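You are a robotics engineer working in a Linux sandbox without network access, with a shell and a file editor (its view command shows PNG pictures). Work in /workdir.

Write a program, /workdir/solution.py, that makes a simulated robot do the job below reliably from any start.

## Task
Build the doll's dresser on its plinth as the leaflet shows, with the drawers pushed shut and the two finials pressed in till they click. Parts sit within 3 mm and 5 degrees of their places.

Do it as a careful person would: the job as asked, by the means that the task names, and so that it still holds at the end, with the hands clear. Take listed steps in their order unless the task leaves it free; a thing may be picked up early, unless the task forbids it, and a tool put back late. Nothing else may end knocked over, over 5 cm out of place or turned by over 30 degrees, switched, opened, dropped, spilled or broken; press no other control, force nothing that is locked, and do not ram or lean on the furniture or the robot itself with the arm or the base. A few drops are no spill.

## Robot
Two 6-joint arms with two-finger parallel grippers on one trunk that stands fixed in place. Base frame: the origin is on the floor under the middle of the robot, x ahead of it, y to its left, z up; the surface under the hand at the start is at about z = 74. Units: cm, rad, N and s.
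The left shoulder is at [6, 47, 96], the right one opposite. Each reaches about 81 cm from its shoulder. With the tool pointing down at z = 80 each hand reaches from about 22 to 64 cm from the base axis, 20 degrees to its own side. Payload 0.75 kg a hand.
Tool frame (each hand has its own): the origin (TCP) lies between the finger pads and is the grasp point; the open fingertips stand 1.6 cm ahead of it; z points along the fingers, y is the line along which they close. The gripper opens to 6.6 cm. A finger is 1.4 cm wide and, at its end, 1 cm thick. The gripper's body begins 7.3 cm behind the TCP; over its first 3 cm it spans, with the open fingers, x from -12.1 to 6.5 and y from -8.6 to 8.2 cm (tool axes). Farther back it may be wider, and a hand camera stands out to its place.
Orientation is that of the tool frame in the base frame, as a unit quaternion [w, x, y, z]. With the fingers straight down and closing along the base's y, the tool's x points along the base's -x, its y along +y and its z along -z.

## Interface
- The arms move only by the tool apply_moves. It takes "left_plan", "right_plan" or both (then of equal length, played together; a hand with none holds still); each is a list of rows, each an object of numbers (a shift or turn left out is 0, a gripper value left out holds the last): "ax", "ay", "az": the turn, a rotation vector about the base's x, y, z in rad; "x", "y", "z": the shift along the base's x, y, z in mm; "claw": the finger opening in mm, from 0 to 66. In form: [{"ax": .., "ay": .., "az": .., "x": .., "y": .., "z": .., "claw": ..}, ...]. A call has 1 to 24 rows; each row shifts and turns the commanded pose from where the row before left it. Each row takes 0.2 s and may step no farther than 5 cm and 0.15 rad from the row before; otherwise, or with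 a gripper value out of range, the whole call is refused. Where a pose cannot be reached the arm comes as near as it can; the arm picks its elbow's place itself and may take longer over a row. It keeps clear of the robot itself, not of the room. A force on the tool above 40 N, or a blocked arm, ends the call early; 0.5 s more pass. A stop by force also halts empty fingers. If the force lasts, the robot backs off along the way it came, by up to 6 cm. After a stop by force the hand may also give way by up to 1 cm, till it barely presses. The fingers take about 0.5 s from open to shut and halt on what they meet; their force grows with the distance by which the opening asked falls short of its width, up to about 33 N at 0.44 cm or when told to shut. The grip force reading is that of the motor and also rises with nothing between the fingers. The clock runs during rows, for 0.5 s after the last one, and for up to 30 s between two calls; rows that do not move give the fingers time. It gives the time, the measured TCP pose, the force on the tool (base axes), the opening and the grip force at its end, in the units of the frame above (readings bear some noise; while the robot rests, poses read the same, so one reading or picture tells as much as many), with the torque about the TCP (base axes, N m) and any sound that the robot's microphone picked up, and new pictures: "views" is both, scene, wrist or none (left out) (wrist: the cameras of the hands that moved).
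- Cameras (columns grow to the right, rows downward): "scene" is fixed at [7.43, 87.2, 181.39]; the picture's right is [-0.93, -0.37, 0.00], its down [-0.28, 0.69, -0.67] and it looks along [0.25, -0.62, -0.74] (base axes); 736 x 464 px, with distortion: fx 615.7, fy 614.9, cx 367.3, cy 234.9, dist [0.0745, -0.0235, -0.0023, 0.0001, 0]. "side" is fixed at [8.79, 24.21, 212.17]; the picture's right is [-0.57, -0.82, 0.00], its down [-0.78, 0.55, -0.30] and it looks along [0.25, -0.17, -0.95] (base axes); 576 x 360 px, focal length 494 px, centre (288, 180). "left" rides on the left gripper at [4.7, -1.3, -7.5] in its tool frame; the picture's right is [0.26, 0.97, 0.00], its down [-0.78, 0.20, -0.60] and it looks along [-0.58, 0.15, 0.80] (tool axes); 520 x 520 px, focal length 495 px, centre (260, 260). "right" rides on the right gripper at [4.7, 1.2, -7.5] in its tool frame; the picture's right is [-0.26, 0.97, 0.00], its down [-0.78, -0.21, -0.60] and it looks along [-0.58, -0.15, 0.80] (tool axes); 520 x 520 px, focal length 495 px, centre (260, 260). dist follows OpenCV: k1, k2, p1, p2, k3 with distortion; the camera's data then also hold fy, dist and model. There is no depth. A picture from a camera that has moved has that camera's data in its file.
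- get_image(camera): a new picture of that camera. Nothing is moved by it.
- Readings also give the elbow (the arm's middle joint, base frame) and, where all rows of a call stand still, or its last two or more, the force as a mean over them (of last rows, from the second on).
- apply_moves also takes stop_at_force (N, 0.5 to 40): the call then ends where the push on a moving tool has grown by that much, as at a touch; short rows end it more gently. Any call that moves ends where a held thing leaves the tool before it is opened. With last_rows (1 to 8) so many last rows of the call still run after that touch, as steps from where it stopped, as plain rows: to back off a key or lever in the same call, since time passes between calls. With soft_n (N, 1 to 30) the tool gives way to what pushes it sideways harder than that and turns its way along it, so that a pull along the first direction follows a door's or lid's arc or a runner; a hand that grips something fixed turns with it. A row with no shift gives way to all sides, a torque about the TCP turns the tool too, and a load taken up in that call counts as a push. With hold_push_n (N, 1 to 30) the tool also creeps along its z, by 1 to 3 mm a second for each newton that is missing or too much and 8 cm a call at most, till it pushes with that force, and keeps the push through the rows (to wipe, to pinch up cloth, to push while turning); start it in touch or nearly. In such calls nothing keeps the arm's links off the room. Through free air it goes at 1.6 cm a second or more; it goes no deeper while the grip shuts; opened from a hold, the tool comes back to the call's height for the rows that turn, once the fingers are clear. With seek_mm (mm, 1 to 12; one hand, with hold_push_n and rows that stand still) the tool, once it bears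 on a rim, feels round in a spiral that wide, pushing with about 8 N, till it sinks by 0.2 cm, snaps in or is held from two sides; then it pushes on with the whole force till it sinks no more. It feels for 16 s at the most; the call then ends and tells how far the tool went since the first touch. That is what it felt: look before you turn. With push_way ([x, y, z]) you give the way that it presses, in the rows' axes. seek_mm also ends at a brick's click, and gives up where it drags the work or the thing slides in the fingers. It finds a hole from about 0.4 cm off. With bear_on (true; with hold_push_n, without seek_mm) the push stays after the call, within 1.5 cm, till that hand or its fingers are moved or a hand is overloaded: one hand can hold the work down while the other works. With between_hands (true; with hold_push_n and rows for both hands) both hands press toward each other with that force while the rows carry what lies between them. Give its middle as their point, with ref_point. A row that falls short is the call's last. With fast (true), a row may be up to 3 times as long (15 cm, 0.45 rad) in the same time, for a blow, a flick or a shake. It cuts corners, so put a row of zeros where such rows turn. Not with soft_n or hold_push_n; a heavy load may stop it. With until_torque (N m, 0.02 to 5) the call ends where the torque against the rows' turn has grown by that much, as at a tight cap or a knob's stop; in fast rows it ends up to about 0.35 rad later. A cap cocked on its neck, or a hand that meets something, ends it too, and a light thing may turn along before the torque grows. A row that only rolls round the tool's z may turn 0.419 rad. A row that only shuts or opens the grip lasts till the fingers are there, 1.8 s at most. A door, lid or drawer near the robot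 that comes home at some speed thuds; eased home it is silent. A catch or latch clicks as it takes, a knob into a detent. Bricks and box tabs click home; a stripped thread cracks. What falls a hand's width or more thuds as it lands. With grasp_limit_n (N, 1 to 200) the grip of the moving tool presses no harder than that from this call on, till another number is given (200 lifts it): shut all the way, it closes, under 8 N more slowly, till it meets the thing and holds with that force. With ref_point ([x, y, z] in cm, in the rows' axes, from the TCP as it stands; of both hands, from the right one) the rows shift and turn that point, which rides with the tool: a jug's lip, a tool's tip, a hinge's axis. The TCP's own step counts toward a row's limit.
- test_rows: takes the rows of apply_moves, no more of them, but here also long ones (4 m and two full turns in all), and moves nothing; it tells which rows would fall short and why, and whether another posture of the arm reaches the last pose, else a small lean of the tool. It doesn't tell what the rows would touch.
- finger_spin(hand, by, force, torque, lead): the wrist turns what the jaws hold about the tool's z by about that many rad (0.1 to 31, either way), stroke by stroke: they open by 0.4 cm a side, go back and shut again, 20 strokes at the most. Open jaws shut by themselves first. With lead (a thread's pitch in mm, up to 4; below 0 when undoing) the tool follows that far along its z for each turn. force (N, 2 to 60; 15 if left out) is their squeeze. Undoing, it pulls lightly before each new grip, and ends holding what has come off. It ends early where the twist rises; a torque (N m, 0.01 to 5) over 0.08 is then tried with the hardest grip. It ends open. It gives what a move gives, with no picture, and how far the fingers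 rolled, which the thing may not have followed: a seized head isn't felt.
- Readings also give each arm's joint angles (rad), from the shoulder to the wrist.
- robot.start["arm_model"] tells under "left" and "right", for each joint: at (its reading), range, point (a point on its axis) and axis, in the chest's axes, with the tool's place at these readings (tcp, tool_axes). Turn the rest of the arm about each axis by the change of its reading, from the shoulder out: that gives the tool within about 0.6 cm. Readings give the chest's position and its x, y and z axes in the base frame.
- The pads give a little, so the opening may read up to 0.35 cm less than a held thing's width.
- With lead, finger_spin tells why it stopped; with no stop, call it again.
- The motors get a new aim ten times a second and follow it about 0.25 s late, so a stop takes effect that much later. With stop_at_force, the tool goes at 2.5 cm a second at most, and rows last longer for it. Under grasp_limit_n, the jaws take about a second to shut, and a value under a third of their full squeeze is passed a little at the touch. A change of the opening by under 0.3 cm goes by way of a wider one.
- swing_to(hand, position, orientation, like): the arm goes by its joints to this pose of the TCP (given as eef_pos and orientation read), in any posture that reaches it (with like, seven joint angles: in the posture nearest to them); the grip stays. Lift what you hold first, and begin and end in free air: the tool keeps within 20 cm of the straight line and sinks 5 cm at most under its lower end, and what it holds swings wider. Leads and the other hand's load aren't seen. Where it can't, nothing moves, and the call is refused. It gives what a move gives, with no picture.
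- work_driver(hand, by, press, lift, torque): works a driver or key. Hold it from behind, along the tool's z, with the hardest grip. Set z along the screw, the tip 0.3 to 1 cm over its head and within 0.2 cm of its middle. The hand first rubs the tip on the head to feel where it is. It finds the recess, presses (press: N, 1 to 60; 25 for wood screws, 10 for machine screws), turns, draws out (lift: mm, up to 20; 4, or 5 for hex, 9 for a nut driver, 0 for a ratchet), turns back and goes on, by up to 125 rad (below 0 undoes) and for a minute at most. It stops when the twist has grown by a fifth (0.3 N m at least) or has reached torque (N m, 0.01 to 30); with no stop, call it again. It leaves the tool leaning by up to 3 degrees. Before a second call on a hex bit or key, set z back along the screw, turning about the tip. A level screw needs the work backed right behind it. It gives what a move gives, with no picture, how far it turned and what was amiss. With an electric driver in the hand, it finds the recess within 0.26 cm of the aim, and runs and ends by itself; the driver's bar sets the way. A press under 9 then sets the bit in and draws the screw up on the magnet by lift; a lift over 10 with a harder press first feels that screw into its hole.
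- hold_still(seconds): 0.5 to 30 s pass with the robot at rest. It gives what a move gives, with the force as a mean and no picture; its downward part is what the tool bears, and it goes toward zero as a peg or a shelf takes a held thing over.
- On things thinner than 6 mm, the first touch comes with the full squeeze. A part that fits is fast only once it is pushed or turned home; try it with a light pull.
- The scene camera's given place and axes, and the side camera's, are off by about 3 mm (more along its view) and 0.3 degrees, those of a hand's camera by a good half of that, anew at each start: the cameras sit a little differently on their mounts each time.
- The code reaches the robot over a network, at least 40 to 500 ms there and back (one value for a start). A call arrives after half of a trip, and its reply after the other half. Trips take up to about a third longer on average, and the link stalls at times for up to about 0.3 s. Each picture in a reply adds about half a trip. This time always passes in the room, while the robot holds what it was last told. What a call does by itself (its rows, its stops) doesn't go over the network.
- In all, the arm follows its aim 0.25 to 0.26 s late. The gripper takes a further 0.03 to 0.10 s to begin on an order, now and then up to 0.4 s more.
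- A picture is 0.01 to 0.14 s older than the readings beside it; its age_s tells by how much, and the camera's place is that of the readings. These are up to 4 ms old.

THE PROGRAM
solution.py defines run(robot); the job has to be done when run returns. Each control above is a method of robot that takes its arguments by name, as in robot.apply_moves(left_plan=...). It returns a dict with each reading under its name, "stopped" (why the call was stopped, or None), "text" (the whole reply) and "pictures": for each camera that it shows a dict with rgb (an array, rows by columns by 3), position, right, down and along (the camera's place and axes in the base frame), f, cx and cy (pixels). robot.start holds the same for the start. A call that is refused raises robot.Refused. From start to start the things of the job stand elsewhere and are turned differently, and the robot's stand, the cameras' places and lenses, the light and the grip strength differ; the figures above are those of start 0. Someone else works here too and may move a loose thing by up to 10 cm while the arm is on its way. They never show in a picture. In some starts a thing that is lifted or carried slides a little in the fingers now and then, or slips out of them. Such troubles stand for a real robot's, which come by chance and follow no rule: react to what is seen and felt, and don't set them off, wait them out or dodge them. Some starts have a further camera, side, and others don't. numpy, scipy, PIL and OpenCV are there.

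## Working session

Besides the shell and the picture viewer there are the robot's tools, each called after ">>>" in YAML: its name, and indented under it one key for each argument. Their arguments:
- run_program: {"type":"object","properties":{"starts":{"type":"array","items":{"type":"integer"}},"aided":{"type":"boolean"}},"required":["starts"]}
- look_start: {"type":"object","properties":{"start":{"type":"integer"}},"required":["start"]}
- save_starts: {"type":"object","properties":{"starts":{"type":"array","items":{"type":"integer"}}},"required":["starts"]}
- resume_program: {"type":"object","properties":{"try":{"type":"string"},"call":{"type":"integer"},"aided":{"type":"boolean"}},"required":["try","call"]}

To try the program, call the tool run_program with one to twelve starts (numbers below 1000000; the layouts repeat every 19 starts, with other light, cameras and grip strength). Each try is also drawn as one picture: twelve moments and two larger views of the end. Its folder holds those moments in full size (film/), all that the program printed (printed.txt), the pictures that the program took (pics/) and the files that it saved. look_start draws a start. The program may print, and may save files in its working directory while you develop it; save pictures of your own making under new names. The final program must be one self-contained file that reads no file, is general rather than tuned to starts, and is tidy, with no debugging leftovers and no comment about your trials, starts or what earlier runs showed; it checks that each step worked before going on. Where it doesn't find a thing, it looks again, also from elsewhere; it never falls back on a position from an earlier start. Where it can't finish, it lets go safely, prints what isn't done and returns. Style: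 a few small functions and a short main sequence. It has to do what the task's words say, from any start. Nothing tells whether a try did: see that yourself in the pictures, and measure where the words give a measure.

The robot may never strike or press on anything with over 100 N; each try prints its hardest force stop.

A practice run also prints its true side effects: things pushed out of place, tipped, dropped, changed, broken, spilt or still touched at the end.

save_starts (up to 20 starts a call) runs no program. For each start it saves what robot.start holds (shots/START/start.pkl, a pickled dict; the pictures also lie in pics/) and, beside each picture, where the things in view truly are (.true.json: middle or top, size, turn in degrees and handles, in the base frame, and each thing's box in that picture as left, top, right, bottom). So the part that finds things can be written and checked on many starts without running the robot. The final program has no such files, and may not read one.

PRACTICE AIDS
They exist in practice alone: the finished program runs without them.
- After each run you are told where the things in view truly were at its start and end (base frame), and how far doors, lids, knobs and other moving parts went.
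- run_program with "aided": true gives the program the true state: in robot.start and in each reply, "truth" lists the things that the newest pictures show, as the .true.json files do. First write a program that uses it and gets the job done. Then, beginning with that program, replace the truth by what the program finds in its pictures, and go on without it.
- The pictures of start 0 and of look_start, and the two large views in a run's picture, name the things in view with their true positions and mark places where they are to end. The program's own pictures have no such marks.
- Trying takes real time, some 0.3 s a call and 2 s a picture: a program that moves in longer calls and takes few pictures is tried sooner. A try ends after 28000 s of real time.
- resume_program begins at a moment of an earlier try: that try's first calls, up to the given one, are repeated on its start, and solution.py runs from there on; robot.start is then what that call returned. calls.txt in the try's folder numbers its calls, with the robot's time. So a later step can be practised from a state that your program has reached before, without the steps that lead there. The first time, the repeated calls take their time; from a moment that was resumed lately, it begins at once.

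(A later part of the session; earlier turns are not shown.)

>>> run_program:
  starts: [19,20,21,22,23,24,25,26,28,34,35,37]
  aided: true

```text
start 19: the program ran to its end; ended at 1817 s after 786 calls; force stops 0; side effects: none; picture: runs/012_start19/film.png
truly, at the start (base frame, cm): cupboard side middle [37.7, 20.0, 81.1], turned -90.0 degrees; cupboard side middle [37.7, 24.7, 81.1], turned -90.0 degrees; cupboard side middle [37.7, 29.4, 81.1], turned -90.0 degrees; drawer shelf middle [50.5, -10.7, 77.6], turned -90.0 degrees; dresser worktop middle [59.2, -10.7, 77.8], turned -90.0 degrees; back panel middle [60.8, 33.0, 85.0], turned -90.0 degrees; red doll drawer middle [44.5, 11.7, 78.0], turned -108.0 degrees; red doll drawer middle [46.3, 29.0, 78.0], turned -63.0 degrees; blue doll drawer middle [45.5, -23.3, 78.0], turned -90.0 degrees; blue doll drawer middle [36.5, -23.3, 78.0], turned -90.0 degrees; rack side middle [37.4, 34.5, 81.6], turned -90.0 degrees; rack side middle [37.4, 39.0, 81.6], turned -90.0 degrees; plate shelf middle [36.5, -10.7, 77.6], turned -90.0 degrees; plate shelf middle [54.9, 29.0, 77.6], turned -90.0 degrees; cornice middle [43.0, -10.7, 77.8], turned -90.0 degrees; finial middle [54.5, -23.3, 78.3], turned -90.0 degrees
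truly, at the end (base frame, cm): cupboard side middle [53.7, 1.3, 81.4], turned -90.0 degrees; cupboard side middle [53.7, 7.5, 81.4], turned -90.0 degrees; cupboard side middle [53.7, 13.7, 81.4], turned -90.0 degrees; drawer shelf middle [53.6, 7.5, 81.4], turned -90.0 degrees; dresser worktop middle [54.1, 7.5, 85.4], turned -90.0 degrees; back panel middle [56.3, 7.5, 85.4], turned -90.0 degrees; red doll drawer middle [52.8, 4.4, 79.4], turned -90.0 degrees; red doll drawer middle [52.9, 10.6, 79.4], turned -90.0 degrees; blue doll drawer middle [53.0, 4.4, 83.2], turned -90.0 degrees; blue doll drawer middle [53.0, 10.6, 83.2], turned -90.0 degrees; rack side middle [54.8, 1.3, 89.9], turned -90.0 degrees; rack side middle [54.8, 13.7, 89.9], turned -90.0 degrees; plate shelf middle [54.5, 7.5, 88.6], turned -90.0 degrees; plate shelf middle [54.8, 7.5, 91.4], turned -90.0 degrees; cornice middle [54.9, 7.5, 94.4], turned -90.0 degrees; finial middle [54.5, -23.3, 78.3], turned -90.0 degrees
[786 1817s] real 2949 cpu 284 step 15 | Trying again: the red drawer is not where it was. | Trying again: the red drawer is not to be seen in the left hand. | Trying again: the rack side is not in its place. | Trying again: the finial is not where it was. | Trying again: the finial is not where it was. | Trying again: no finial is to be seen. | Trying again: no finial is to be seen. | Not done: finial, finial.

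start 20: the program ran to its end; ended at 1601 s after 714 calls; force stops 0; side effects: none; picture: runs/012_start20/film.png
truly, at the start (base frame, cm): cupboard side middle [32.7, 20.0, 81.1], turned -90.0 degrees; cupboard side middle [32.7, 24.7, 81.1], turned -90.0 degrees; cupboard side middle [32.7, 29.4, 81.1], turned -90.0 degrees; drawer shelf middle [45.5, -10.7, 77.6], turned -90.0 degrees; dresser worktop middle [54.2, -10.7, 77.8], turned -90.0 degrees; back panel middle [55.8, 33.0, 85.0], turned -90.0 degrees; red doll drawer middle [38.9, 13.7, 78.0], turned 41.0 degrees; red doll drawer middle [43.4, 28.6, 78.0], turned 104.0 degrees; blue doll drawer middle [38.4, 2.2, 78.0], turned 56.0 degrees; blue doll drawer middle [31.5, -23.3, 78.0], turned -90.0 degrees; rack side middle [32.4, 34.5, 81.6], turned -90.0 degrees; rack side middle [32.4, 39.0, 81.6], turned -90.0 degrees; plate shelf middle [31.5, -10.7, 77.6], turned -90.0 degrees; plate shelf middle [49.9, 29.0, 77.6], turned -90.0 degrees; cornice middle [38.0, -10.7, 77.8], turned -90.0 degrees; finial middle [49.5, -23.3, 78.3], turned -90.0 degrees
truly, at the end (base frame, cm): cupboard side middle [48.7, 1.3, 81.4], turned -90.0 degrees; cupboard side middle [48.7, 7.5, 81.4], turned -90.0 degrees; cupboard side middle [48.7, 13.7, 81.4], turned -90.0 degrees; drawer shelf middle [48.7, 7.5, 81.4], turned -90.0 degrees; dresser worktop middle [49.1, 7.5, 85.4], turned -90.0 degrees; back panel middle [51.3, 7.5, 85.4], turned -90.0 degrees; red doll drawer middle [48.1, 10.6, 79.4], turned -90.0 degrees; red doll drawer middle [48.1, 4.4, 79.4], turned -90.0 degrees; blue doll drawer middle [48.1, 10.6, 83.2], turned -90.0 degrees; blue doll drawer middle [48.1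, 4.4, 83.2], turned -90.0 degrees; rack side middle [49.8, 1.3, 89.9], turned -90.0 degrees; rack side middle [49.8, 13.7, 89.9], turned -90.0 degrees; plate shelf middle [49.8, 7.5, 88.6], turned -90.0 degrees; plate shelf middle [49.8, 7.5, 91.4], turned -90.0 degrees; cornice middle [50.0, 7.5, 94.4], turned -90.0 degrees; finial middle [49.5, -23.3, 78.3], turned -90.0 degrees
[714 1601s] real 2517 cpu 262 step 15 | Trying again: the finial is not where it was. | Trying again: the finial is not where it was. | Trying again: no finial is to be seen. | Trying again: no finial is to be seen. | Not done: finial, finial.

start 21: the program ran to its end; ended at 1419 s after 598 calls; force stops 0; side effects: dr rack0 on the floor; picture: runs/012_start21/film.png
truly, at the start (base frame, cm): cupboard side middle [32.7, 15.0, 81.1], turned -90.0 degrees; cupboard side middle [32.7, 19.7, 81.1], turned -90.0 degrees; cupboard side middle [32.7, 24.4, 81.1], turned -90.0 degrees; drawer shelf middle [45.5, -15.7, 77.6], turned -90.0 degrees; dresser worktop middle [54.2, -15.7, 77.8], turned -90.0 degrees; back panel middle [55.8, 28.0, 85.0], turned -90.0 degrees; red doll drawer middle [37.1, 7.7, 78.0], turned 8.0 degrees; red doll drawer middle [39.8, 31.4, 78.0], turned 120.0 degrees; blue doll drawer middle [43.9, -27.6, 78.0], turned -105.0 degrees; blue doll drawer middle [30.6, -27.6, 78.0], turned 75.0 degrees; rack side middle [32.4, 29.5, 81.6], turned -90.0 degrees; rack side middle [32.4, 34.0, 81.6], turned -90.0 degrees; plate shelf middle [31.5, -15.7, 77.6], turned -90.0 degrees; plate shelf middle [49.9, 24.0, 77.6], turned -90.0 degrees; cornice middle [38.0, -15.7, 77.8], turned -90.0 degrees; finial middle [49.5, -28.3, 78.3], turned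 -90.0 degrees
truly, at the end (base frame, cm): cupboard side middle [48.6, -3.7, 81.4], turned -90.0 degrees; cupboard side middle [48.7, 2.5, 81.4], turned -90.0 degrees; cupboard side middle [48.7, 8.7, 81.4], turned -90.0 degrees; drawer shelf middle [48.7, 2.5, 81.4], turned -90.0 degrees; dresser worktop middle [49.0, 2.5, 85.4], turned -90.0 degrees; back panel middle [51.3, 2.5, 85.4], turned -90.0 degrees; red doll drawer middle [48.1, 5.6, 79.4], turned -90.0 degrees; red doll drawer middle [48.1, -0.6, 79.4], turned -90.0 degrees; blue doll drawer middle [48.1, 5.6, 83.2], turned -90.0 degrees; blue doll drawer middle [48.0, -0.6, 83.2], turned -90.0 degrees; rack side middle [10.9, 28.0, 0.3], turned -106.0 degrees; rack side middle [49.7, -3.7, 89.9], turned -90.0 degrees; plate shelf middle [31.5, -15.7, 77.6], turned -90.0 degrees; plate shelf middle [49.9, 24.0, 77.6], turned -90.0 degrees; cornice middle [38.1, -15.7, 77.8], turned -90.0 degrees; finial middle [49.5, -28.3, 78.3], turned -90.0 degrees
[598 1419s] real 2259 cpu 217 step 11 | Trying again: the rack side is not to be seen in the left hand. | Trying again: the rack side is not to be seen in the left hand. | Trying again: the rack side has shifted in the fingers. | Trying again: no rack side is to be seen. | Trying again: no rack side is to be seen. | Trying again: no rack side is to be seen. | Trying again: no rack side is to be seen. | Not done: rack side, plate shelf, plate shelf, cornice, finial, finial.

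start 22: the program ran to its end; ended at 320 s after 147 calls; force stops 0; side effects: none; picture: runs/012_start22/film.png
truly, at the start (base frame, cm): cupboard side middle [37.7, 25.0, 81.1], turned -90.0 degrees; cupboard side middle [37.7, 29.7, 81.1], turned -90.0 degrees; cupboard side middle [37.7, 34.4, 81.1], turned -90.0 degrees; drawer shelf middle [50.5, -5.7, 77.6], turned -90.0 degrees; dresser worktop middle [59.2, -5.7, 77.8], turned -90.0 degrees; back panel middle [60.8, 38.0, 85.0], turned -90.0 degrees; red doll drawer middle [38.2, 8.0, 78.0], turned -173.0 degrees; red doll drawer middle [47.5, 41.3, 78.0], turned -117.0 degrees; blue doll drawer middle [45.5, -18.3, 78.0], turned -90.0 degrees; blue doll drawer middle [36.5, -18.3, 78.0], turned -90.0 degrees; rack side middle [37.4, 39.5, 81.6], turned -90.0 degrees; rack side middle [37.4, 44.0, 81.6], turned -90.0 degrees; plate shelf middle [36.5, -5.7, 77.6], turned -90.0 degrees; plate shelf middle [54.9, 34.0, 77.6], turned -90.0 degrees; cornice middle [43.0, -5.7, 77.8], turned -90.0 degrees; finial middle [54.5, -18.3, 78.3], turned -90.0 degrees
truly, at the end (base frame, cm): cupboard side middle [53.7, 6.3, 81.4], turned -90.0 degrees; cupboard side middle [53.7, 12.5, 81.4], turned -90.0 degrees; cupboard side middle [53.7, 18.7, 81.4], turned -90.0 degrees; drawer shelf middle [52.5, 12.5, 81.4], turned -90.0 degrees; dresser worktop middle [59.2, -5.7, 77.8], turned -90.0 degrees; back panel middle [60.8, 38.0, 85.0], turned -90.0 degrees; red doll drawer middle [38.2, 8.0, 78.0], turned -173.0 degrees; red doll drawer middle [47.5, 41.3, 78.0], turned -117.0 degrees; blue doll drawer middle [45.5, -18.3, 78.0], turned -90.0 degrees; blue doll drawer middle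 [36.5, -18.3, 78.0], turned -90.0 degrees; rack side middle [37.4, 39.5, 81.6], turned -90.0 degrees; rack side middle [37.4, 44.0, 81.6], turned -90.0 degrees; plate shelf middle [36.5, -5.7, 77.6], turned -90.0 degrees; plate shelf middle [54.9, 34.0, 77.6], turned -90.0 degrees; cornice middle [43.0, -5.7, 77.8], turned -90.0 degrees; finial middle [54.5, -18.3, 78.3], turned -90.0 degrees
[143 320s] real 527 cpu 49 step 3 | Trying again: the left arm stopped: out of reach. | Trying again: the left arm stopped: out of reach. | Trying again: the left arm stopped: out of reach. | Trying again: the left arm stopped: out of reach. | Not done: drawer shelf, worktop, back panel, red drawer, red drawer, blue drawer, blue drawer, rack side, rack side, plate shelf, plate shelf, cornice, finial, finial.

start 23: the program ran to its end; ended at 568 s after 274 calls; force stops 0; side effects: dr side0 is still touched; dr shelf is still touched; picture: runs/012_start23/film.png
truly, at the start (base frame, cm): cupboard side middle [32.7, 30.0, 81.1], turned -90.0 degrees; cupboard side middle [32.7, 34.7, 81.1], turned -90.0 degrees; cupboard side middle [32.7, 39.4, 81.1], turned -90.0 degrees; drawer shelf middle [45.5, -0.7, 77.6], turned -90.0 degrees; dresser worktop middle [54.2, -0.7, 77.8], turned -90.0 degrees; back panel middle [55.8, 43.0, 85.0], turned -90.0 degrees; red doll drawer middle [32.1, 20.6, 78.0], turned 40.0 degrees; red doll drawer middle [39.6, 35.6, 78.0], turned 0.0 degrees; blue doll drawer middle [40.5, -13.3, 78.0], turned -90.0 degrees; blue doll drawer middle [31.5, -13.3, 78.0], turned -90.0 degrees; rack side middle [32.4, 44.5, 81.6], turned -90.0 degrees; rack side middle [32.4, 49.0, 81.6], turned -90.0 degrees; plate shelf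 middle [31.5, -0.7, 77.6], turned -90.0 degrees; plate shelf middle [49.9, 39.0, 77.6], turned -90.0 degrees; cornice middle [38.0, -0.7, 77.8], turned -90.0 degrees; finial middle [49.5, -13.3, 78.3], turned -90.0 degrees
truly, at the end (base frame, cm): cupboard side middle [32.4, 42.4, 104.9], turned -4.0 degrees; cupboard side middle [48.7, 23.6, 81.4], turned -90.0 degrees; cupboard side middle [48.7, 11.2, 81.4], turned -90.0 degrees; drawer shelf middle [32.4, 39.1, 105.0], turned 1.0 degrees; dresser worktop middle [54.2, -0.7, 77.8], turned -90.0 degrees; back panel middle [55.8, 43.0, 85.0], turned -90.0 degrees; red doll drawer middle [32.2, 20.6, 78.0], turned 40.0 degrees; red doll drawer middle [39.6, 35.6, 78.0], turned 0.0 degrees; blue doll drawer middle [40.5, -13.3, 78.0], turned -90.0 degrees; blue doll drawer middle [31.5, -13.3, 78.0], turned -90.0 degrees; rack side middle [32.4, 44.5, 81.6], turned -90.0 degrees; rack side middle [32.4, 49.0, 81.6], turned -90.0 degrees; plate shelf middle [31.5, -0.7, 77.6], turned -90.0 degrees; plate shelf middle [49.9, 39.0, 77.6], turned -90.0 degrees; cornice middle [38.1, -0.7, 77.8], turned -90.0 degrees; finial middle [49.5, -13.3, 78.3], turned -90.0 degrees
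[274 568s] real 1432 cpu 113 step 3 | Trying again: the drawer shelf does not go in. | Trying again: the drawer shelf does not go in. | Trying again: the cupboard side is not in its place. | Trying again: the cupboard side cannot be brought to its place as it lies. | Not done: cupboard side, drawer shelf, worktop, back panel, red drawer, red drawer, blue drawer, blue drawer, rack side, rack side, plate shelf, plate shelf, cornice, finial, finial.

start 24: the program ran to its end; ended at 597 s after 285 calls; force stops 1, the hardest at 40 N; side effects: none; picture: runs/012_start24/film.png
truly, at the start (base frame, cm): cupboard side middle [32.7, 15.0, 81.1], turned -90.0 degrees; cupboard side middle [32.7, 19.7, 81.1], turned -90.0 degrees; cupboard side middle [32.7, 24.4, 81.1], turned -90.0 degrees; drawer shelf middle [45.5, -15.7, 77.6], turned -90.0 degrees; dresser worktop middle [54.2, -15.7, 77.8], turned -90.0 degrees; back panel middle [55.8, 28.0, 85.0], turned -90.0 degrees; red doll drawer middle [43.2, 30.8, 78.0], turned -70.0 degrees; red doll drawer middle [40.3, 6.3, 78.0], turned -103.0 degrees; blue doll drawer middle [39.4, -2.2, 78.0], turned 120.0 degrees; blue doll drawer middle [30.7, -4.4, 78.0], turned -3.0 degrees; rack side middle [32.4, 29.5, 81.6], turned -90.0 degrees; rack side middle [32.4, 34.0, 81.6], turned -90.0 degrees; plate shelf middle [31.5, -15.7, 77.6], turned -90.0 degrees; plate shelf middle [49.9, 24.0, 77.6], turned -90.0 degrees; cornice middle [38.0, -15.7, 77.8], turned -90.0 degrees; finial middle [49.5, -28.3, 78.3], turned -90.0 degrees
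truly, at the end (base frame, cm): cupboard side middle [48.7, -3.7, 81.4], turned -90.0 degrees; cupboard side middle [48.7, 2.5, 81.4], turned -90.0 degrees; cupboard side middle [48.7, 8.7, 81.4], turned -90.0 degrees; drawer shelf middle [48.7, 2.5, 81.4], turned -90.0 degrees; dresser worktop middle [49.1, 2.5, 85.4], turned -90.0 degrees; back panel middle [51.3, 2.4, 85.4], turned -90.0 degrees; red doll drawer middle [43.2, 30.7, 78.0], turned -70.0 degrees; red doll drawer middle [41.9, 18.6, 78.0], turned -60.0 degrees; blue doll drawer middle [39.3, -3.2, 78.0], turned 121.0 degrees; blue doll drawer middle [30.7, -4.4, 78.0], turned -3.0 degrees; rack side middle [32.4, 29.5, 81.6], turned -90.0 degrees; rack side middle [32.4, 34.0, 81.6], turned -90.0 degrees; plate shelf middle [31.5, -15.7, 77.6], turned -90.0 degrees; plate shelf middle [49.9, 24.0, 77.6], turned -90.0 degrees; cornice middle [38.1, -15.7, 77.8], turned -90.0 degrees; finial middle [49.5, -28.3, 78.3], turned -90.0 degrees
[285 597s] real 1180 cpu 77 step 6 | the tool; the commanded pose is now the measured one. | Trying again: the fingers do not get round the red drawer. | Trying again: the red drawer is not where it was. | Trying again: the left arm stopped: stopped in row 7 (left hand): the force on the tool passed its limit at 40 N (the readings are from after the stop); the commanded pose is now the measured one. | Not done: red drawer, red drawer, blue drawer, blue drawer, rack side, rack side, plate shelf, plate shelf, cornice, finial, finial.

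start 25: the program ran to its end; ended at 332 s after 132 calls; force stops 0; side effects: none; picture: runs/012_start25/film.png
truly, at the start (base frame, cm): cupboard side middle [42.7, 30.0, 81.1], turned -90.0 degrees; cupboard side middle [42.7, 34.7, 81.1], turned -90.0 degrees; cupboard side middle [42.7, 39.4, 81.1], turned -90.0 degrees; drawer shelf middle [55.5, -0.7, 77.6], turned -90.0 degrees; dresser worktop middle [64.2, -0.7, 77.8], turned -90.0 degrees; back panel middle [65.8, 43.0, 85.0], turned -90.0 degrees; red doll drawer middle [47.7, 14.1, 78.0], turned -105.0 degrees; red doll drawer middle [49.7, 45.7, 78.0], turned -112.0 degrees; blue doll drawer middle [50.5, -13.3, 78.0], turned -90.0 degrees; blue doll drawer middle [41.5, -13.3, 78.0], turned -90.0 degrees; rack side middle [42.4, 44.5, 81.6], turned -90.0 degrees; rack side middle [42.4, 49.0, 81.6], turned -90.0 degrees; plate shelf middle [41.5, -0.7, 77.6], turned -90.0 degrees; plate shelf middle [59.9, 39.0, 77.6], turned -90.0 degrees; cornice middle [48.0, -0.7, 77.8], turned -90.0 degrees; finial middle [59.5, -13.3, 78.3], turned -90.0 degrees
truly, at the end (base frame, cm): cupboard side middle [58.6, 11.3, 81.4], turned -91.0 degrees; cupboard side middle [58.6, 17.5, 81.4], turned -90.0 degrees; cupboard side middle [58.7, 23.7, 81.4], turned -90.0 degrees; drawer shelf middle [53.7, 20.6, 77.5], turned -97.0 degrees; dresser worktop middle [64.2, -0.7, 77.8], turned -90.0 degrees; back panel middle [65.8, 43.0, 85.0], turned -90.0 degrees; red doll drawer middle [47.2, 14.2, 78.0], turned -97.0 degrees; red doll drawer middle [49.7, 45.7, 78.0], turned -112.0 degrees; blue doll drawer middle [50.5, -13.3, 78.0], turned -90.0 degrees; blue doll drawer middle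 [41.5, -13.3, 78.0], turned -90.0 degrees; rack side middle [42.4, 44.5, 81.6], turned -90.0 degrees; rack side middle [42.4, 49.0, 81.6], turned -90.0 degrees; plate shelf middle [41.5, -0.7, 77.6], turned -90.0 degrees; plate shelf middle [59.9, 39.0, 77.6], turned -90.0 degrees; cornice middle [48.0, -0.7, 77.8], turned -90.0 degrees; finial middle [59.5, -13.3, 78.3], turned -90.0 degrees
[132 332s] real 544 cpu 87 step 3 |  is not to be seen in the left hand. | Trying again: the left arm stopped: stopped in row 5 (left hand): the held thing left the tool; the commanded pose is now the measured one. | Trying again: the drawer shelf cannot be brought to its place as it lies. | Trying again: the drawer shelf cannot be brought to its place as it lies. | Not done: drawer shelf, worktop, back panel, red drawer, red drawer, blue drawer, blue drawer, rack side, rack side, plate shelf, plate shelf, cornice, finial, finial.

start 26: the program ran to its end; ended at 412 s after 213 calls; force stops 0; side effects: dr side1 is still touched; dr shelf is still touched; picture: runs/012_start26/film.png
truly, at the start (base frame, cm): cupboard side middle [37.7, 15.0, 81.1], turned -90.0 degrees; cupboard side middle [37.7, 19.7, 81.1], turned -90.0 degrees; cupboard side middle [37.7, 24.4, 81.1], turned -90.0 degrees; drawer shelf middle [50.5, -15.7, 77.6], turned -90.0 degrees; dresser worktop middle [59.2, -15.7, 77.8], turned -90.0 degrees; back panel middle [60.8, 28.0, 85.0], turned -90.0 degrees; red doll drawer middle [48.6, 18.9, 78.0], turned 0.0 degrees; red doll drawer middle [48.9, 32.5, 78.0], turned 174.0 degrees; blue doll drawer middle [45.5, -28.3, 78.0], turned -90.0 degrees; blue doll drawer middle [45.6, 4.0, 78.0], turned -92.0 degrees; rack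 side middle [37.4, 29.5, 81.6], turned -90.0 degrees; rack side middle [37.4, 34.0, 81.6], turned -90.0 degrees; plate shelf middle [36.5, -15.7, 77.6], turned -90.0 degrees; plate shelf middle [54.9, 24.0, 77.6], turned -90.0 degrees; cornice middle [43.0, -15.7, 77.8], turned -90.0 degrees; finial middle [54.5, -28.3, 78.3], turned -90.0 degrees
truly, at the end (base frame, cm): cupboard side middle [53.1, -3.7, 81.7], turned -90.0 degrees; cupboard side middle [33.1, 41.7, 104.6], turned -1.0 degrees; cupboard side middle [53.1, 8.7, 81.7], turned -90.0 degrees; drawer shelf middle [32.9, 39.0, 104.2], turned 0.0 degrees; dresser worktop middle [59.2, -15.7, 77.8], turned -90.0 degrees; back panel middle [60.8, 28.0, 85.0], turned -90.0 degrees; red doll drawer middle [48.6, 18.9, 78.0], turned 0.0 degrees; red doll drawer middle [48.9, 32.5, 78.0], turned 174.0 degrees; blue doll drawer middle [45.5, -28.3, 78.0], turned -90.0 degrees; blue doll drawer middle [45.6, 4.0, 78.0], turned -92.0 degrees; rack side middle [37.4, 29.5, 81.6], turned -90.0 degrees; rack side middle [37.4, 34.0, 81.6], turned -90.0 degrees; plate shelf middle [36.5, -15.7, 77.6], turned -90.0 degrees; plate shelf middle [54.9, 24.0, 77.6], turned -90.0 degrees; cornice middle [43.1, -15.7, 77.8], turned -90.0 degrees; finial middle [54.5, -28.3, 78.3], turned -90.0 degrees
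[213 412s] real 981 cpu 81 step 1 | Trying again: the cupboard side is not in its place. | Trying again: the drawer shelf does not go in. | Trying again: the cupboard side cannot be brought to its place as it lies. | Trying again: the cupboard side cannot be brought to its place as it lies. | Not done: cupboard side, drawer shelf, worktop, back panel, red drawer, red drawer, blue drawer, blue drawer, rack side, rack side, plate shelf, plate shelf, cornice, finial, finial.

start 28: the program ran to its end; ended at 1640 s after 765 calls; force stops 0; side effects: dr finial0 is still touched; picture: runs/012_start28/film.png
truly, at the start (base frame, cm): cupboard side middle [32.7, 15.0, 81.1], turned -90.0 degrees; cupboard side middle [32.7, 19.7, 81.1], turned -90.0 degrees; cupboard side middle [32.7, 24.4, 81.1], turned -90.0 degrees; drawer shelf middle [45.5, -15.7, 77.6], turned -90.0 degrees; dresser worktop middle [54.2, -15.7, 77.8], turned -90.0 degrees; back panel middle [55.8, 28.0, 85.0], turned -90.0 degrees; red doll drawer middle [33.1, 5.6, 78.0], turned -103.0 degrees; red doll drawer middle [39.7, 32.2, 78.0], turned 175.0 degrees; blue doll drawer middle [43.8, -27.4, 78.0], turned -94.0 degrees; blue doll drawer middle [31.5, -28.3, 78.0], turned -90.0 degrees; rack side middle [32.4, 29.5, 81.6], turned -90.0 degrees; rack side middle [32.4, 34.0, 81.6], turned -90.0 degrees; plate shelf middle [31.5, -15.7, 77.6], turned -90.0 degrees; plate shelf middle [49.9, 24.0, 77.6], turned -90.0 degrees; cornice middle [38.0, -15.7, 77.8], turned -90.0 degrees; finial middle [49.5, -28.3, 78.3], turned -90.0 degrees
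truly, at the end (base frame, cm): cupboard side middle [48.7, -3.7, 81.4], turned -90.0 degrees; cupboard side middle [48.7, 2.5, 81.4], turned -90.0 degrees; cupboard side middle [48.7, 8.7, 81.4], turned -90.0 degrees; drawer shelf middle [48.7, 2.5, 81.4], turned -90.0 degrees; dresser worktop middle [49.1, 2.6, 85.4], turned -90.0 degrees; back panel middle [51.3, 2.6, 85.4], turned -90.0 degrees; red doll drawer middle [48.0, 5.7, 79.4], turned -90.0 degrees; red doll drawer middle [48.1, -0.5, 79.4], turned -90.0 degrees; blue doll drawer middle [48.0, -0.5, 83.2], turned -90.0 degrees; blue doll drawer middle [48.0, 5.7, 83.2], turned -90.0 degrees; rack side middle [49.8, -3.6, 89.9], turned -90.0 degrees; rack side middle [49.8, 8.8, 89.9], turned -90.0 degrees; plate shelf middle [49.6, 2.6, 88.6], turned -89.0 degrees; plate shelf middle [49.8, 2.6, 91.4], turned -90.0 degrees; cornice middle [32.3, -43.1, 102.8], turned 75.0 degrees; finial middle [32.3, -39.3, 104.7], turned 11.0 degrees
[765 1640s] real 2751 cpu 248 step 15 | Trying again: the plate shelf is not to be seen in the left hand. | Trying again: the cornice is not to be seen in the right hand. | Trying again: the finial is not where it was. | Trying again: the finial is not to be seen in the right hand. | Trying again: the finial has shifted in the fingers. | Trying again: the cornice is not in its place. | Not done: finial, finial.

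start 34: the program ran to its end; ended at 925 s after 322 calls; force stops 0; side effects: none; picture: runs/012_start34/film.png
truly, at the start (base frame, cm): cupboard side middle [37.7, 25.0, 81.1], turned -90.0 degrees; cupboard side middle [37.7, 29.7, 81.1], turned -90.0 degrees; cupboard side middle [37.7, 34.4, 81.1], turned -90.0 degrees; drawer shelf middle [50.5, -5.7, 77.6], turned -90.0 degrees; dresser worktop middle [59.2, -5.7, 77.8], turned -90.0 degrees; back panel middle [60.8, 38.0, 85.0], turned -90.0 degrees; red doll drawer middle [41.4, 8.6, 78.0], turned -114.0 degrees; red doll drawer middle [42.8, 43.6, 78.0], turned 90.0 degrees; blue doll drawer middle [45.5, -18.3, 78.0], turned -90.0 degrees; blue doll drawer middle [37.5, -18.1, 78.0], turned 25.0 degrees; rack side middle [37.4, 39.5, 81.6], turned -90.0 degrees; rack side middle [37.4, 44.0, 81.6], turned -90.0 degrees; plate shelf middle [36.5, -5.7, 77.6], turned -90.0 degrees; plate shelf middle [54.9, 34.0, 77.6], turned -90.0 degrees; cornice middle [43.0, -5.7, 77.8], turned -90.0 degrees; finial middle [54.5, -18.3, 78.3], turned -90.0 degrees
truly, at the end (base frame, cm): cupboard side middle [47.4, 6.2, 79.2], turned -89.0 degrees; cupboard side middle [47.1, 12.4, 79.2], turned -87.0 degrees; cupboard side middle [46.8, 18.6, 79.1], turned -87.0 degrees; drawer shelf middle [47.1, 12.4, 78.8], turned -87.0 degrees; dresser worktop middle [48.8, 27.5, 77.5], turned 156.0 degrees; back panel middle [60.8, 38.0, 85.0], turned -90.0 degrees; red doll drawer middle [40.9, 8.7, 78.0], turned -120.0 degrees; red doll drawer middle [42.8, 43.6, 78.0], turned 90.0 degrees; blue doll drawer middle [45.5, -18.3, 78.0], turned -90.0 degrees; blue doll drawer middle [37.5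, -18.1, 78.0], turned 25.0 degrees; rack side middle [37.4, 39.5, 81.6], turned -90.0 degrees; rack side middle [37.4, 44.0, 81.6], turned -90.0 degrees; plate shelf middle [36.5, -5.7, 77.6], turned -90.0 degrees; plate shelf middle [54.6, 34.6, 78.3], turned -83.0 degrees; cornice middle [43.1, -5.7, 77.8], turned -90.0 degrees; finial middle [54.5, -18.3, 78.3], turned -90.0 degrees
[322 925s] real 1534 cpu 242 step 0 | d; the commanded pose is now the measured one. | Trying again: the left arm stopped: stopped in row 17 (left hand): the held thing left the tool; the commanded pose is now the measured one. | Trying again: no cupboard side is to be seen. | Trying again: no cupboard side is to be seen. | Not done: cupboard side, cupboard side, cupboard side, drawer shelf, worktop, back panel, red drawer, red drawer, blue drawer, blue drawer, rack side, rack side, plate shelf, plate shelf, cornice, finial, finial.

start 35: the program ran to its end; ended at 1160 s after 518 calls; force stops 0; side effects: dr drawer1 on the floor; picture: runs/012_start35/film.png
truly, at the start (base frame, cm): cupboard side middle [37.7, 15.0, 81.1], turned -90.0 degrees; cupboard side middle [37.7, 19.7, 81.1], turned -90.0 degrees; cupboard side middle [37.7, 24.4, 81.1], turned -90.0 degrees; drawer shelf middle [50.5, -15.7, 77.6], turned -90.0 degrees; dresser worktop middle [59.2, -15.7, 77.8], turned -90.0 degrees; back panel middle [60.8, 28.0, 85.0], turned -90.0 degrees; red doll drawer middle [38.8, 8.9, 78.0], turned -175.0 degrees; red doll drawer middle [44.2, 32.7, 78.0], turned -87.0 degrees; blue doll drawer middle [45.1, -28.0, 78.0], turned 113.0 degrees; blue doll drawer middle [36.5, -28.3, 78.0], turned -90.0 degrees; rack side middle [37.4, 29.5, 81.6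], turned -90.0 degrees; rack side middle [37.4, 34.0, 81.6], turned -90.0 degrees; plate shelf middle [36.5, -15.7, 77.6], turned -90.0 degrees; plate shelf middle [54.9, 24.0, 77.6], turned -90.0 degrees; cornice middle [43.0, -15.7, 77.8], turned -90.0 degrees; finial middle [54.5, -28.3, 78.3], turned -90.0 degrees
truly, at the end (base frame, cm): cupboard side middle [53.6, 2.5, 81.4], turned -90.0 degrees; cupboard side middle [53.7, -3.7, 81.4], turned -90.0 degrees; cupboard side middle [53.6, 8.7, 81.4], turned -90.0 degrees; drawer shelf middle [53.6, 2.5, 81.4], turned -90.0 degrees; dresser worktop middle [54.0, 2.5, 85.4], turned -90.0 degrees; back panel middle [56.2, 2.6, 85.4], turned -90.0 degrees; red doll drawer middle [53.1, -0.7, 79.4], turned -90.0 degrees; red doll drawer middle [22.8, 40.2, 1.5], turned 37.0 degrees; blue doll drawer middle [45.4, -28.1, 78.0], turned 118.0 degrees; blue doll drawer middle [36.5, -28.3, 78.0], turned -90.0 degrees; rack side middle [37.4, 29.5, 81.6], turned -90.0 degrees; rack side middle [37.4, 34.7, 81.6], turned -90.0 degrees; plate shelf middle [36.5, -15.7, 77.6], turned -90.0 degrees; plate shelf middle [54.9, 24.0, 77.6], turned -90.0 degrees; cornice middle [43.0, -15.7, 77.8], turned -90.0 degrees; finial middle [54.5, -28.3, 78.3], turned -90.0 degrees
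[518 1160s] real 2141 cpu 276 step 7 | cupboard side is not to be seen in the left hand. | Trying again: the fingers do not get round the drawer shelf. | Trying again: the fingers do not get round the drawer shelf. | Trying again: the red drawer is not to be seen in the left hand. | Trying again: no red drawer is to be seen. | Trying again: no red drawer is to be seen. | Trying again: no red drawer is to be seen. | Not done: red drawer, blue drawer, blue drawer, rack side, rack side, plate shelf, plate shelf, cornice, finial, finial.

start 37: the program ran to its end; ended at 803 s after 368 calls; force stops 0; side effects: none; picture: runs/012_start37/film.png
truly, at the start (base frame, cm): cupboard side middle [42.7, 20.0, 81.1], turned -90.0 degrees; cupboard side middle [42.7, 24.7, 81.1], turned -90.0 degrees; cupboard side middle [42.7, 29.4, 81.1], turned -90.0 degrees; drawer shelf middle [55.5, -10.7, 77.6], turned -90.0 degrees; dresser worktop middle [64.2, -10.7, 77.8], turned -90.0 degrees; back panel middle [65.8, 33.0, 85.0], turned -90.0 degrees; red doll drawer middle [42.9, 5.7, 78.0], turned -113.0 degrees; red doll drawer middle [50.5, 32.4, 78.0], turned 6.0 degrees; blue doll drawer middle [49.2, -23.6, 78.0], turned 167.0 degrees; blue doll drawer middle [40.5, -24.0, 78.0], turned -171.0 degrees; rack side middle [42.4, 34.5, 81.6], turned -90.0 degrees; rack side middle [42.4, 39.0, 81.6], turned -90.0 degrees; plate shelf middle [41.5, -10.7, 77.6], turned -90.0 degrees; plate shelf middle [59.9, 29.0, 77.6], turned -90.0 degrees; cornice middle [48.0, -10.7, 77.8], turned -90.0 degrees; finial middle [59.5, -23.3, 78.3], turned -90.0 degrees
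truly, at the end (base frame, cm): cupboard side middle [52.3, 1.0, 79.2], turned -91.0 degrees; cupboard side middle [58.7, 7.5, 81.4], turned -90.0 degrees; cupboard side middle [58.7, 13.7, 81.4], turned -90.0 degrees; drawer shelf middle [52.0, 22.4, 76.8], turned -120.0 degrees; dresser worktop middle [64.2, -10.7, 77.8], turned -90.0 degrees; back panel middle [65.8, 33.0, 85.0], turned -90.0 degrees; red doll drawer middle [54.9, -19.5, 78.0], turned -120.0 degrees; red doll drawer middle [50.6, 32.4, 78.0], turned 6.0 degrees; blue doll drawer middle [49.3, -23.6, 78.0], turned 167.0 degrees; blue doll drawer middle [40.6, -24.0, 78.0], turned -171.0 degrees; rack side middle [42.4, 34.5, 81.6], turned -90.0 degrees; rack side middle [42.4, 39.0, 81.6], turned -90.0 degrees; plate shelf middle [41.5, -10.7, 77.6], turned -90.0 degrees; plate shelf middle [59.9, 29.0, 77.6], turned -90.0 degrees; cornice middle [48.1, -10.7, 77.8], turned -90.0 degrees; finial middle [65.0, -23.3, 78.3], turned -90.0 degrees
[368 803s] real 1469 cpu 174 step 0 | Trying again: the cupboard side is not in its place. | Trying again: the cupboard side is not in its place. | Trying again: the cupboard side is not where it was. | Trying again: no cupboard side is to be seen. | Trying again: no cupboard side is to be seen. | Not done: cupboard side, drawer shelf, worktop, back panel, red drawer, red drawer, blue drawer, blue drawer, rack side, rack side, plate shelf, plate shelf, cornice, finial, finial.
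```

```bash
cd /workdir; cat > lg.sh <<'E'
#!/bin/bash
# lg.sh RUN_START fromstep [lines] [width]
awk -v s="=== STEP $2 " 'index($0,s){f=1} f' runs/$1*/log.txt | head -${3:-60} | cut -c1-${4:-190} | sed -E 's/ +/ /g'
E
chmod +x lg.sh; ./lg.sh 012_start23 3 95
```

```text
[79 174s] === STEP 3 drawer shelf
[79 174s] take drawer shelf at [ -3.5 -18.2 1.1] left w4.5 at [0. 1.5 0.3] z[ 0. -0.41 -0.91] cam[ 0. 0.9 -0.4]
[84 192s] look19 l +0.0 +0.4 -1.6|-0.0 -0.0 -0.1 all 670/749
[84 192s] drawer shelf 208/209 at [ -3.54 -18.24 1.11] [-0.2 -0. 0.1] changed -0.4 -0.4 +0.1|-0.2 -0.0 +0.1 true-est -0.6 +0.4 -0.1 yaw 0 tilt 0
[85 196s] l move +1.6 -9.0 -15.4 miss -0.3 +0.2 +0.6|+0.1 -0.1 -0.1 F [-11.2, 10.0, 2.8] open 5.49/0.0 
[86 198s] l move +0.3 -6.3 -14.3 miss -0.3 -0.4 -0.2|+0.1 -0.1 -0.2 F [-10.3, 9.6, 2.2] open 5.49/0.1 
[88 204s] l move -0.0 +0.0 +27.0 miss -0.9 -0.2 -1.9|+0.2 +0.3 -0.2 F [-0.7, 0.4, -5.2] open 4.4/22.0 
[88 204s] fit_in drawer shelf to [-0.35 0. 4.92]
[93 220s] look20 l +0.1 +0.1 +0.3|-0.0 -0.0 -0.2 r -2.3 +1.5 +0.7|+0.1 +0.2 +0.2 all 960/1061
[93 220s] drawer shelf 263/283 togo 5.79 off -57.6 -0.4 +1.5|-0.1 +0.1 -0.4 changed +0.9 +0.1 +0.1|-0.0 +0.2 -0.2 true-est -0.8 +0.2 +0.3 yaw 0 tilt 0
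[94 225s] l move +9.0 +0.3 -0.6 miss -0.7 +0.2 -0.4|+0.1 +0.0 -0.0 F [-9.1, 3.6, 1.4] open 4.4/21.7 
[95 226s] l move +8.7 -0.2 +0.4 miss -0.6 -0.0 -0.8|+0.1 +0.0 -0.1 F [-9.5, 3.9, 1.3] open 4.4/21.6 
[97 226s] look21 l -0.1 -0.1 +0.2|+0.0 +0.1 +0.0 r -0.5 +0.6 +0.1|+0.1 -0.0 +0.0 all 973/1079
[97 226s] drawer shelf 224/244 togo 4.14 off -41.3 +0.1 +0.3|+0.2 +0.3 -0.1 changed -0.0 +0.0 -0.0|+0.1 +0.0 -0.0 true-est -0.2 -0.1 +0.5 yaw 0 tilt 0
[98 232s] l move +15.3 -0.1 +0.6 miss +0.6 -0.4 -0.4|+0.1 +0.0 +0.1 F [-3.3, -0.2, 1.2] open 4.4/22.0 
[99 234s] l move +7.4 +0.4 +0.4 miss -1.7 -0.6 -0.1|+0.1 -0.0 -0.2 F [-11.0, 5.0, 1.4] open 4.4/21.4 
[101 234s] look22 l -0.3 +0.2 -0.3|-0.0 +0.1 +0.1 r -0.4 +0.5 -0.1|+0.0 -0.0 +0.0 all 854/1016 MISSED cupboard side 5/77
[101 234s] drawer shelf 135/159 togo 2.09 off -20.2 -0.0 +0.9|+0.4 -0.2 -0.1 changed -0.1 +0.1 -0.5|-0.2 +0.3 +0.1 true-est +0.5 +0.4 -0.3 yaw 0 tilt 0
[101 234s] mate cupboard side [-0.35 0. 4.9 ] 90/99 off +1.0 -0.8 +0.6|+0.3 +1.3 -0.1 true-est +0.5 -0.2 +0.4 yaw 0 tilt 2
[102 238s] l move -8.5 +0.0 -0.0 miss +0.9 -0.0 +0.2|-0.1 -0.2 +0.0 F [11.6, -4.8, -4.1] open 4.4/22.0 
[104 238s] look23 l +0.1 +0.1 -0.0|-0.0 +0.0 -0.0 r -0.3 +0.3 -0.1|-0.0 -0.0 +0.0 all 897/1052 MISSED cupboard side 12/66
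[104 238s] drawer shelf 165/188 togo 2.78 off -27.6 -0.0 +0.7|+0.1 -0.3 -0.1 changed +0.2 -0.1 +0.4|+0.0 -0.2 -0.0 true-est -0.0 +0.4 -0.1 yaw 0 tilt 0
[105 243s] l move +1.7 -0.4 +0.0 miss -1.2 +0.4 -0.7|-0.1 +0.3 -0.2 F [-10.6, 4.7, 1.4] open 4.4/21.8 
[106 245s] l move +1.2 -0.4 +0.7 miss -1.8 -1.1 +0.5|-0.0 +0.0 -0.2 F [-11.5, 3.8, 2.7] open 4.4/22.0 
[107 247s] l move +1.8 +1.1 -0.5 miss +0.5 +0.3 -0.3|-0.2 -0.1 +0.5 F [-9.6, 4.4, 1.1] open 4.4/21.5 
[108 249s] l move +7.5 -0.3 +0.3 miss -0.8 +0.2 +0.4|+0.1 -0.1 -0.3 F [-12.6, 5.9, 3.0] open 4.4/21.6 
[110 249s] look24 l -0.5 -0.1 -0.5|-0.1 +0.1 +0.0 r -0.4 +0.4 -0.2|+0.0 +0.0 +0.0 all 808/1031 MISSED cupboard side 25/99 MISSED cupboard side 8/73
[110 249s] drawer shelf 135/155 togo 2.02 off -19.4 -0.1 +1.6|+0.5 -0.2 -0.3 changed -0.3 +0.2 -0.9|-0.2 +0.5 +0.1 true-est +0.5 -0.4 -0.0 yaw 0 tilt 0
[110 249s] REFOUND cupboard side 25/99 -> 88/97 by +2.7 -0.3 +0.1|-0.2 +3.5 -0.1 true-est -0.2 +0.2 +0.3 yaw -1 tilt 4
[111 255s] l move -9.5 -0.0 +0.0 miss +1.6 +0.5 +0.1|-0.1 -0.0 +0.0 F [11.9, -4.6, -3.8] open 4.4/21.6 
[113 255s] look25 l +0.2 +0.2 +0.2|-0.0 -0.1 -0.0 r -0.2 +0.1 -0.2|-0.0 +0.0 -0.0 all 906/1056 MISSED cupboard side 10/62
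[113 255s] drawer shelf 161/190 togo 2.72 off -27.0 +0.8 +1.4|+0.1 -0.2 -0.4 changed +0.7 -0.1 +0.3|+0.1 -0.3 -0.1 true-est +0.2 -0.5 +0.2 yaw 0 tilt 0
[114 260s] l move +0.9 -0.8 -0.5 miss -0.1 +0.4 -0.3|-0.0 +0.3 -0.0 F [-10.8, 4.2, 1.5] open 4.4/21.9 
[115 262s] l move +8.1 -0.4 +0.3 miss -3.2 -1.3 -0.1|-0.1 +0.6 -0.5 F [-10.5, 5.1, 3.6] open 4.4/22.0 
[117 262s] look26 l -0.0 +0.4 -0.2|-0.0 -0.0 +0.1 r -0.2 +0.3 -0.2|-0.0 -0.0 +0.0 all 818/1023 MISSED cupboard side 7/70
[117 262s] drawer shelf 124/155 togo 2.20 off -21.3 -1.1 +2.0|-0.0 +0.2 -0.4 changed -1.1 +0.2 -0.9|-0.4 +0.1 +0.1 true-est +1.5 -0.1 -1.3 yaw 0 tilt 0
[117 262s] mate cupboard side [-0.35 0. 4.9 ] 53/94 off +1.0 -0.9 +0.8|+0.8 +1.7 +0.0 true-est +0.5 -1.1 +0.2 yaw 0 tilt 4
[117 262s] REFOUND cupboard side 53/94 -> 78/86 by +0.9 -1.0 -0.5|+1.1 +0.6 +0.3 true-est -0.3 -0.0 +0.8 yaw 0 tilt 4
[118 267s] l move -7.5 -0.0 +0.0 miss +0.5 -0.1 -0.1|+0.0 +0.1 +0.1 F [10.7, -5.1, -3.8] open 4.4/22.0 
[120 267s] look27 l +0.4 +0.4 +0.1|+0.0 -0.0 -0.1 r -0.2 +0.3 -0.3|-0.0 -0.0 +0.0 all 883/1056 MISSED cupboard side 3/58
[120 267s] drawer shelf 176/200 togo 2.85 off -27.9 -0.4 +0.3|-0.0 +0.5 -0.4 changed +0.9 -0.2 +1.3|+0.3 -0.1 -0.1 true-est -0.6 -0.7 +0.3 yaw 0 tilt 1
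[120 267s] mate cupboard side [-0.35 0. 4.9 ] 72/89 off -0.0 -1.4 +0.7|+1.4 -0.1 +0.1 true-est -0.5 -1.6 +0.3 yaw 0 tilt 4
[121 271s] l move +1.7 +0.4 +1.1 miss -1.4 -0.8 -0.0|+0.2 +0.2 -0.1 F [-12.6, 4.9, 3.1] open 4.4/22.1 
[122 274s] l move +1.4 +0.8 +0.0 miss +0.5 -0.0 -0.3|-0.1 -0.1 -0.1 F [-10.2, 4.1, 0.9] open 4.4/22.0 
[123 276s] l move +7.5 +0.0 +0.3 miss -0.5 -0.3 +0.1|-0.1 -0.0 -0.3 F [-11.8, 4.6, 1.9] open 4.4/21.8 
[125 276s] look28 l -1.0 -0.4 -0.8|-0.1 +0.2 -0.0 r +0.0 +0.1 -0.2|-0.0 +0.0 -0.0 all 761/1034 MISSED cupboard side 15/99 MISSED cupboard side 9/74
[125 276s] drawer shelf 117/150 togo 2.07 off -19.6 -1.4 +2.3|-0.0 -0.1 -0.3 changed -0.9 +0.3 -1.5|-0.2 +0.2 +0.1 true-est +0.8 -0.1 -0.8 yaw 0 tilt 0
[125 276s] mate cupboard side [-0.35 -6.2 4.9 ] 62/90 off +1.0 -1.1 -0.1|+0.8 +1.5 +0.0 true-est +0.5 -0.9 +1.1 yaw 0 tilt 3
[125 276s] REFOUND cupboard side 15/99 -> 66/102 by +1.9 -1.7 -0.1|-0.0 +5.1 +0.3 true-est +1.6 -0.9 +1.2 yaw 0 tilt 6
[125 276s] REFOUND cupboard side 37/67 -> 49/66 by -0.1 -0.8 -0.2|+0.2 +0.4 +0.7 true-est +0.6 -0.1 +1.3 yaw 0 tilt 3
[126 282s] l move -9.2 -0.0 +0.0 miss +1.3 +0.4 -0.3|-0.1 -0.1 +0.1 F [11.7, -5.1, -3.4] open 4.4/21.8 
[128 282s] look29 l +0.7 +0.4 +0.3|+0.0 -0.1 -0.0 r -0.2 +0.2 -0.3|-0.0 -0.0 +0.0 all 887/1049 MISSED cupboard side 12/62
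[128 282s] drawer shelf 163/191 togo 2.73 off -26.8 +0.3 +1.2|-0.1 +0.1 -0.3 changed +1.2 -0.2 +1.0|+0.4 -0.0 -0.2 true-est +0.2 -1.5 +0.5 yaw 0 tilt 0
[128 282s] mate cupboard side [-0.35 0. 4.9 ] 81/92 off +0.3 -1.3 +0.8|+1.2 +0.0 +0.0 true-est +0.2 -0.7 +1.2 yaw 0 tilt 3
[129 287s] l move +0.7 -0.4 -1.3 miss -0.0 +0.2 -0.4|+0.0 -0.1 -0.1 F [-6.6, 2.6, 0.6] open 4.4/21.4 
[130 289s] l move +8.0 -0.2 +0.4 miss -5.7 -0.9 +0.2|+0.2 +0.4 -0.8 F [-16.2, 7.2, 4.5] open 4.4/21.3 
[132 289s] look30 l +0.2 -0.0 +0.2|-0.0 -0.1 -0.0 r -0.2 +0.1 -0.2|+0.0 +0.0 -0.0 all 813/1018 MISSED cupboard side 9/64
[132 289s] drawer shelf 140/177 togo 2.51 off -24.1 -1.4 +0.1|+0.1 +1.0 -0.8 changed -0.1 -0.0 -0.0|+0.6 -0.0 -0.3 true-est +0.1 -1.2 +0.5 yaw -1 tilt 0
[132 289s] mate cupboard side [-0.35 0. 4.9 ] 43/87 off +0.8 -0.6 +0.9|+0.7 +1.4 -0.0 true-est +1.7 -2.4 +0.1 yaw 0 tilt 5
[132 289s] REFOUND cupboard side 43/87 -> 84/93 by +1.2 -2.0 -0.9|+1.6 +0.6 -0.2 true-est +0.5 -0.4 +0.9 yaw 0 tilt 5
[133 294s] l move -4.9 -0.0 +0.0 miss +1.3 +0.6 -0.4|+0.0 -0.2 +0.1 F [11.8, -4.6, -3.4] open 4.4/21.4 
[135 294s] look31 l +0.2 -0.1 +0.3|-0.0 -0.1 -0.0 r +0.1 -0.1 -0.0|-0.0 -0.0 -0.0 all 865/1054 MISSED cupboard side 9/64
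[135 294s] drawer shelf 174/198 togo 2.79 off -27.2 -1.5 -0.3|+0.0 +0.4 -0.7 changed -0.3 -0.1 +0.6|-0.3 -0.1 +0.1 true-est -0.5 -1.3 +1.0 yaw 0 tilt 0
[135 294s] mate cupboard side [-0.35 0. 4.9 ] 52/99 off +0.4 -1.0 +0.9|+0.4 +1.3 +0.1 true-est +1.1 -2.0 +0.1 yaw 0 tilt 4
[135 294s] REFOUND cupboard side 52/99 -> 64/94 by +1.2 -0.8 -0.4|+0.8 +0.4 -0.3 true-est -0.1 -1.2 +0.5 yaw 0 tilt 4
[136 300s] l move +1.3 +0.9 -0.2 miss +0.1 -1.0 +0.1|+0.0 +0.0 +0.1 F [-9.3, 5.0, 1.0] open 4.4/21.9 
[137 302s] l move -0.1 +1.0 -0.1 miss -0.0 +0.3 +0.1|-0.0 +0.1 -0.3 F [-10.4, 4.5, 1.1] open 4.4/21.6 
[138 304s] l move +8.0 -0.3 -0.1 miss -2.1 -0.2 +0.4|-0.1 +0.1 -0.4 F [-9.3, 3.9, 3.2] open 4.4/21.6 
[140 304s] look32 l -0.5 +0.3 -0.1|+0.1 +0.1 +0.0 r -0.1 +0.1 -0.2|-0.0 -0.0 -0.0 all 759/1027 MISSED cupboard side 5/102 MISSED cupboard side 11/76
[140 304s] drawer shelf 133/153 togo 2.10 off -20.4 -0.7 +0.5|+0.3 -0.3 -0.3 changed -0.6 +0.1 -0.3|-0.4 +0.3 +0.2 true-est +0.6 -0.8 +0.3 yaw 0 tilt 0
[140 304s] REFOUND cupboard side 5/102 -> 52/73 by +7.1 -0.5 +2.1|+0.6 +8.2 +0.2 true-est -0.7 -1.4 +0.9 yaw 0 tilt 8
[141 309s] l move -8.4 -0.0 -0.0 miss +1.3 +0.3 -0.1|-0.1 -0.1 +0.2 F [10.8, -5.2, -4.6] open 4.4/21.2 
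[143 309s] look33 l +0.4 +0.1 +0.3|+0.0 -0.1 -0.0 r -0.1 +0.1 -0.1|-0.0 -0.0 +0.0 all 915/1072 MISSED cupboard side 13/63
[143 309s] drawer shelf 171/194 togo 2.72 off -27.0 -0.2 -0.1|-0.3 -0.4 -0.2 changed +0.4 -0.1 +0.7|+0.1 -0.5 -0.1 true-est +0.3 -1.2 +0.9 yaw 0 tilt 0
[144 314s] l move +1.0 +0.3 +0.3 miss +0.5 +0.6 -0.3|-0.0 -0.1 +0.2 F [-10.3, 3.7, 1.2] open 4.4/20.8 
[145 316s] l move +7.5 -0.6 +0.3 miss -1.3 -0.2 +0.3|+0.0 -0.1 -0.3 F [-11.1, 4.4, 1.5] open 4.4/21.5 
[147 316s] look34 l -0.5 -0.1 -0.1|+0.0 +0.1 +0.0 r -0.0 +0.1 -0.1|-0.0 +0.0 -0.0 all 877/1055 MISSED cupboard side 8/76
[147 316s] drawer shelf 134/157 togo 2.08 off -20.0 -0.1 +0.8|+0.3 -0.2 -0.3 changed -0.2 +0.1 -0.6|-0.1 +0.3 +0.1 true-est +0.1 -0.4 -0.1 yaw 0 tilt 0
[147 316s] mate cupboard side [-0.35 0. 4.9 ] 89/101 off +1.2 -0.9 +0.4|+0.6 +1.3 -0.0 true-est +0.3 -1.1 +0.6 yaw 0 tilt 3
[148 320s] l move -8.9 -0.0 -0.0 miss +1.0 +0.6 -0.1|-0.1 +0.0 -0.1 F [11.3, -5.1, -4.8] open 4.4/21.6 
[150 320s] look35 l +0.3 -0.2 +0.2|-0.0 -0.0 +0.0 r -0.1 +0.0 -0.0|-0.0 +0.0 -0.0 all 915/1063 MISSED cupboard side 9/61
[150 320s] drawer shelf 174/193 togo 2.78 off -27.5 +0.2 +0.5|-0.0 +0.0 -0.3 changed +0.3 -0.0 +0.4|+0.2 -0.2 -0.1 true-est -0.2 -0.9 +0.2 yaw 0 tilt 0
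[150 320s] MISHAP in fit_in the drawer shelf does not go in
[150 320s] PRINT Trying again: the drawer shelf does not go in.
[150 320s] recover 
[151 326s] l move -27.7 +0.0 +0.0 miss +1.4 +0.1 -0.2|-0.0 -0.1 +0.0 F [10.5, -4.5, -3.4] open 4.4/22.0 
[153 326s] look36 l -0.0 -0.3 +0.3|+0.1 -0.0 -0.1 r +0.1 -0.1 +0.0|+0.0 +0.0 -0.0 all 981/1082
[153 326s] drawer shelf 268/286 togo 5.41 off -53.7 -0.5 +0.4|+0.0 -0.1 -0.3 changed -0.1 -0.0 +0.2|-0.0 -0.0 -0.0 true-est +0.2 -0.6 +0.4 yaw 0 tilt 0
[153 326s] fit_in drawer shelf to [-0.35 0. 4.92]
[157 333s] look37 l -0.2 +0.2 -0.1|+0.1 +0.0 -0.0 r +2.5 -3.9 +0.0|-0.7 +0.1 -0.3 all 771/884
[157 333s] drawer shelf 256/288 togo 5.65 off -56.4 -0.3 +1.3|-0.1 -0.2 -0.1 changed +0.1 -0.0 -0.1|-0.1 +0.0 +0.0 true-est -0.2 -0.5 +0.5 yaw 0 tilt 0
[158 338s] l move +8.0 +0.3 -0.4 miss -1.3 +0.3 -0.7|+0.1 +0.0 -0.1 F [-9.7, 5.1, 1.5] open 4.4/21.5 
[159 341s] l move +1.3 -0.3 +0.7 miss -0.1 +0.2 -0.6|+0.0 +0.2 -0.0 F [-8.8, 4.6, 1.0] open 4.4/21.6 
[160 343s] l move +8.1 -0.2 +0.6 miss -0.4 +0.1 +0.2|+0.0 +0.3 -0.0 F [-10.1, 5.3, 1.3] open 4.4/22.5 
[162 343s] look38 l +0.1 -0.1 +0.1|+0.0 -0.0 +0.1 r -0.2 +0.8 +0.1|+0.2 -0.1 +0.2 all 841/952
```

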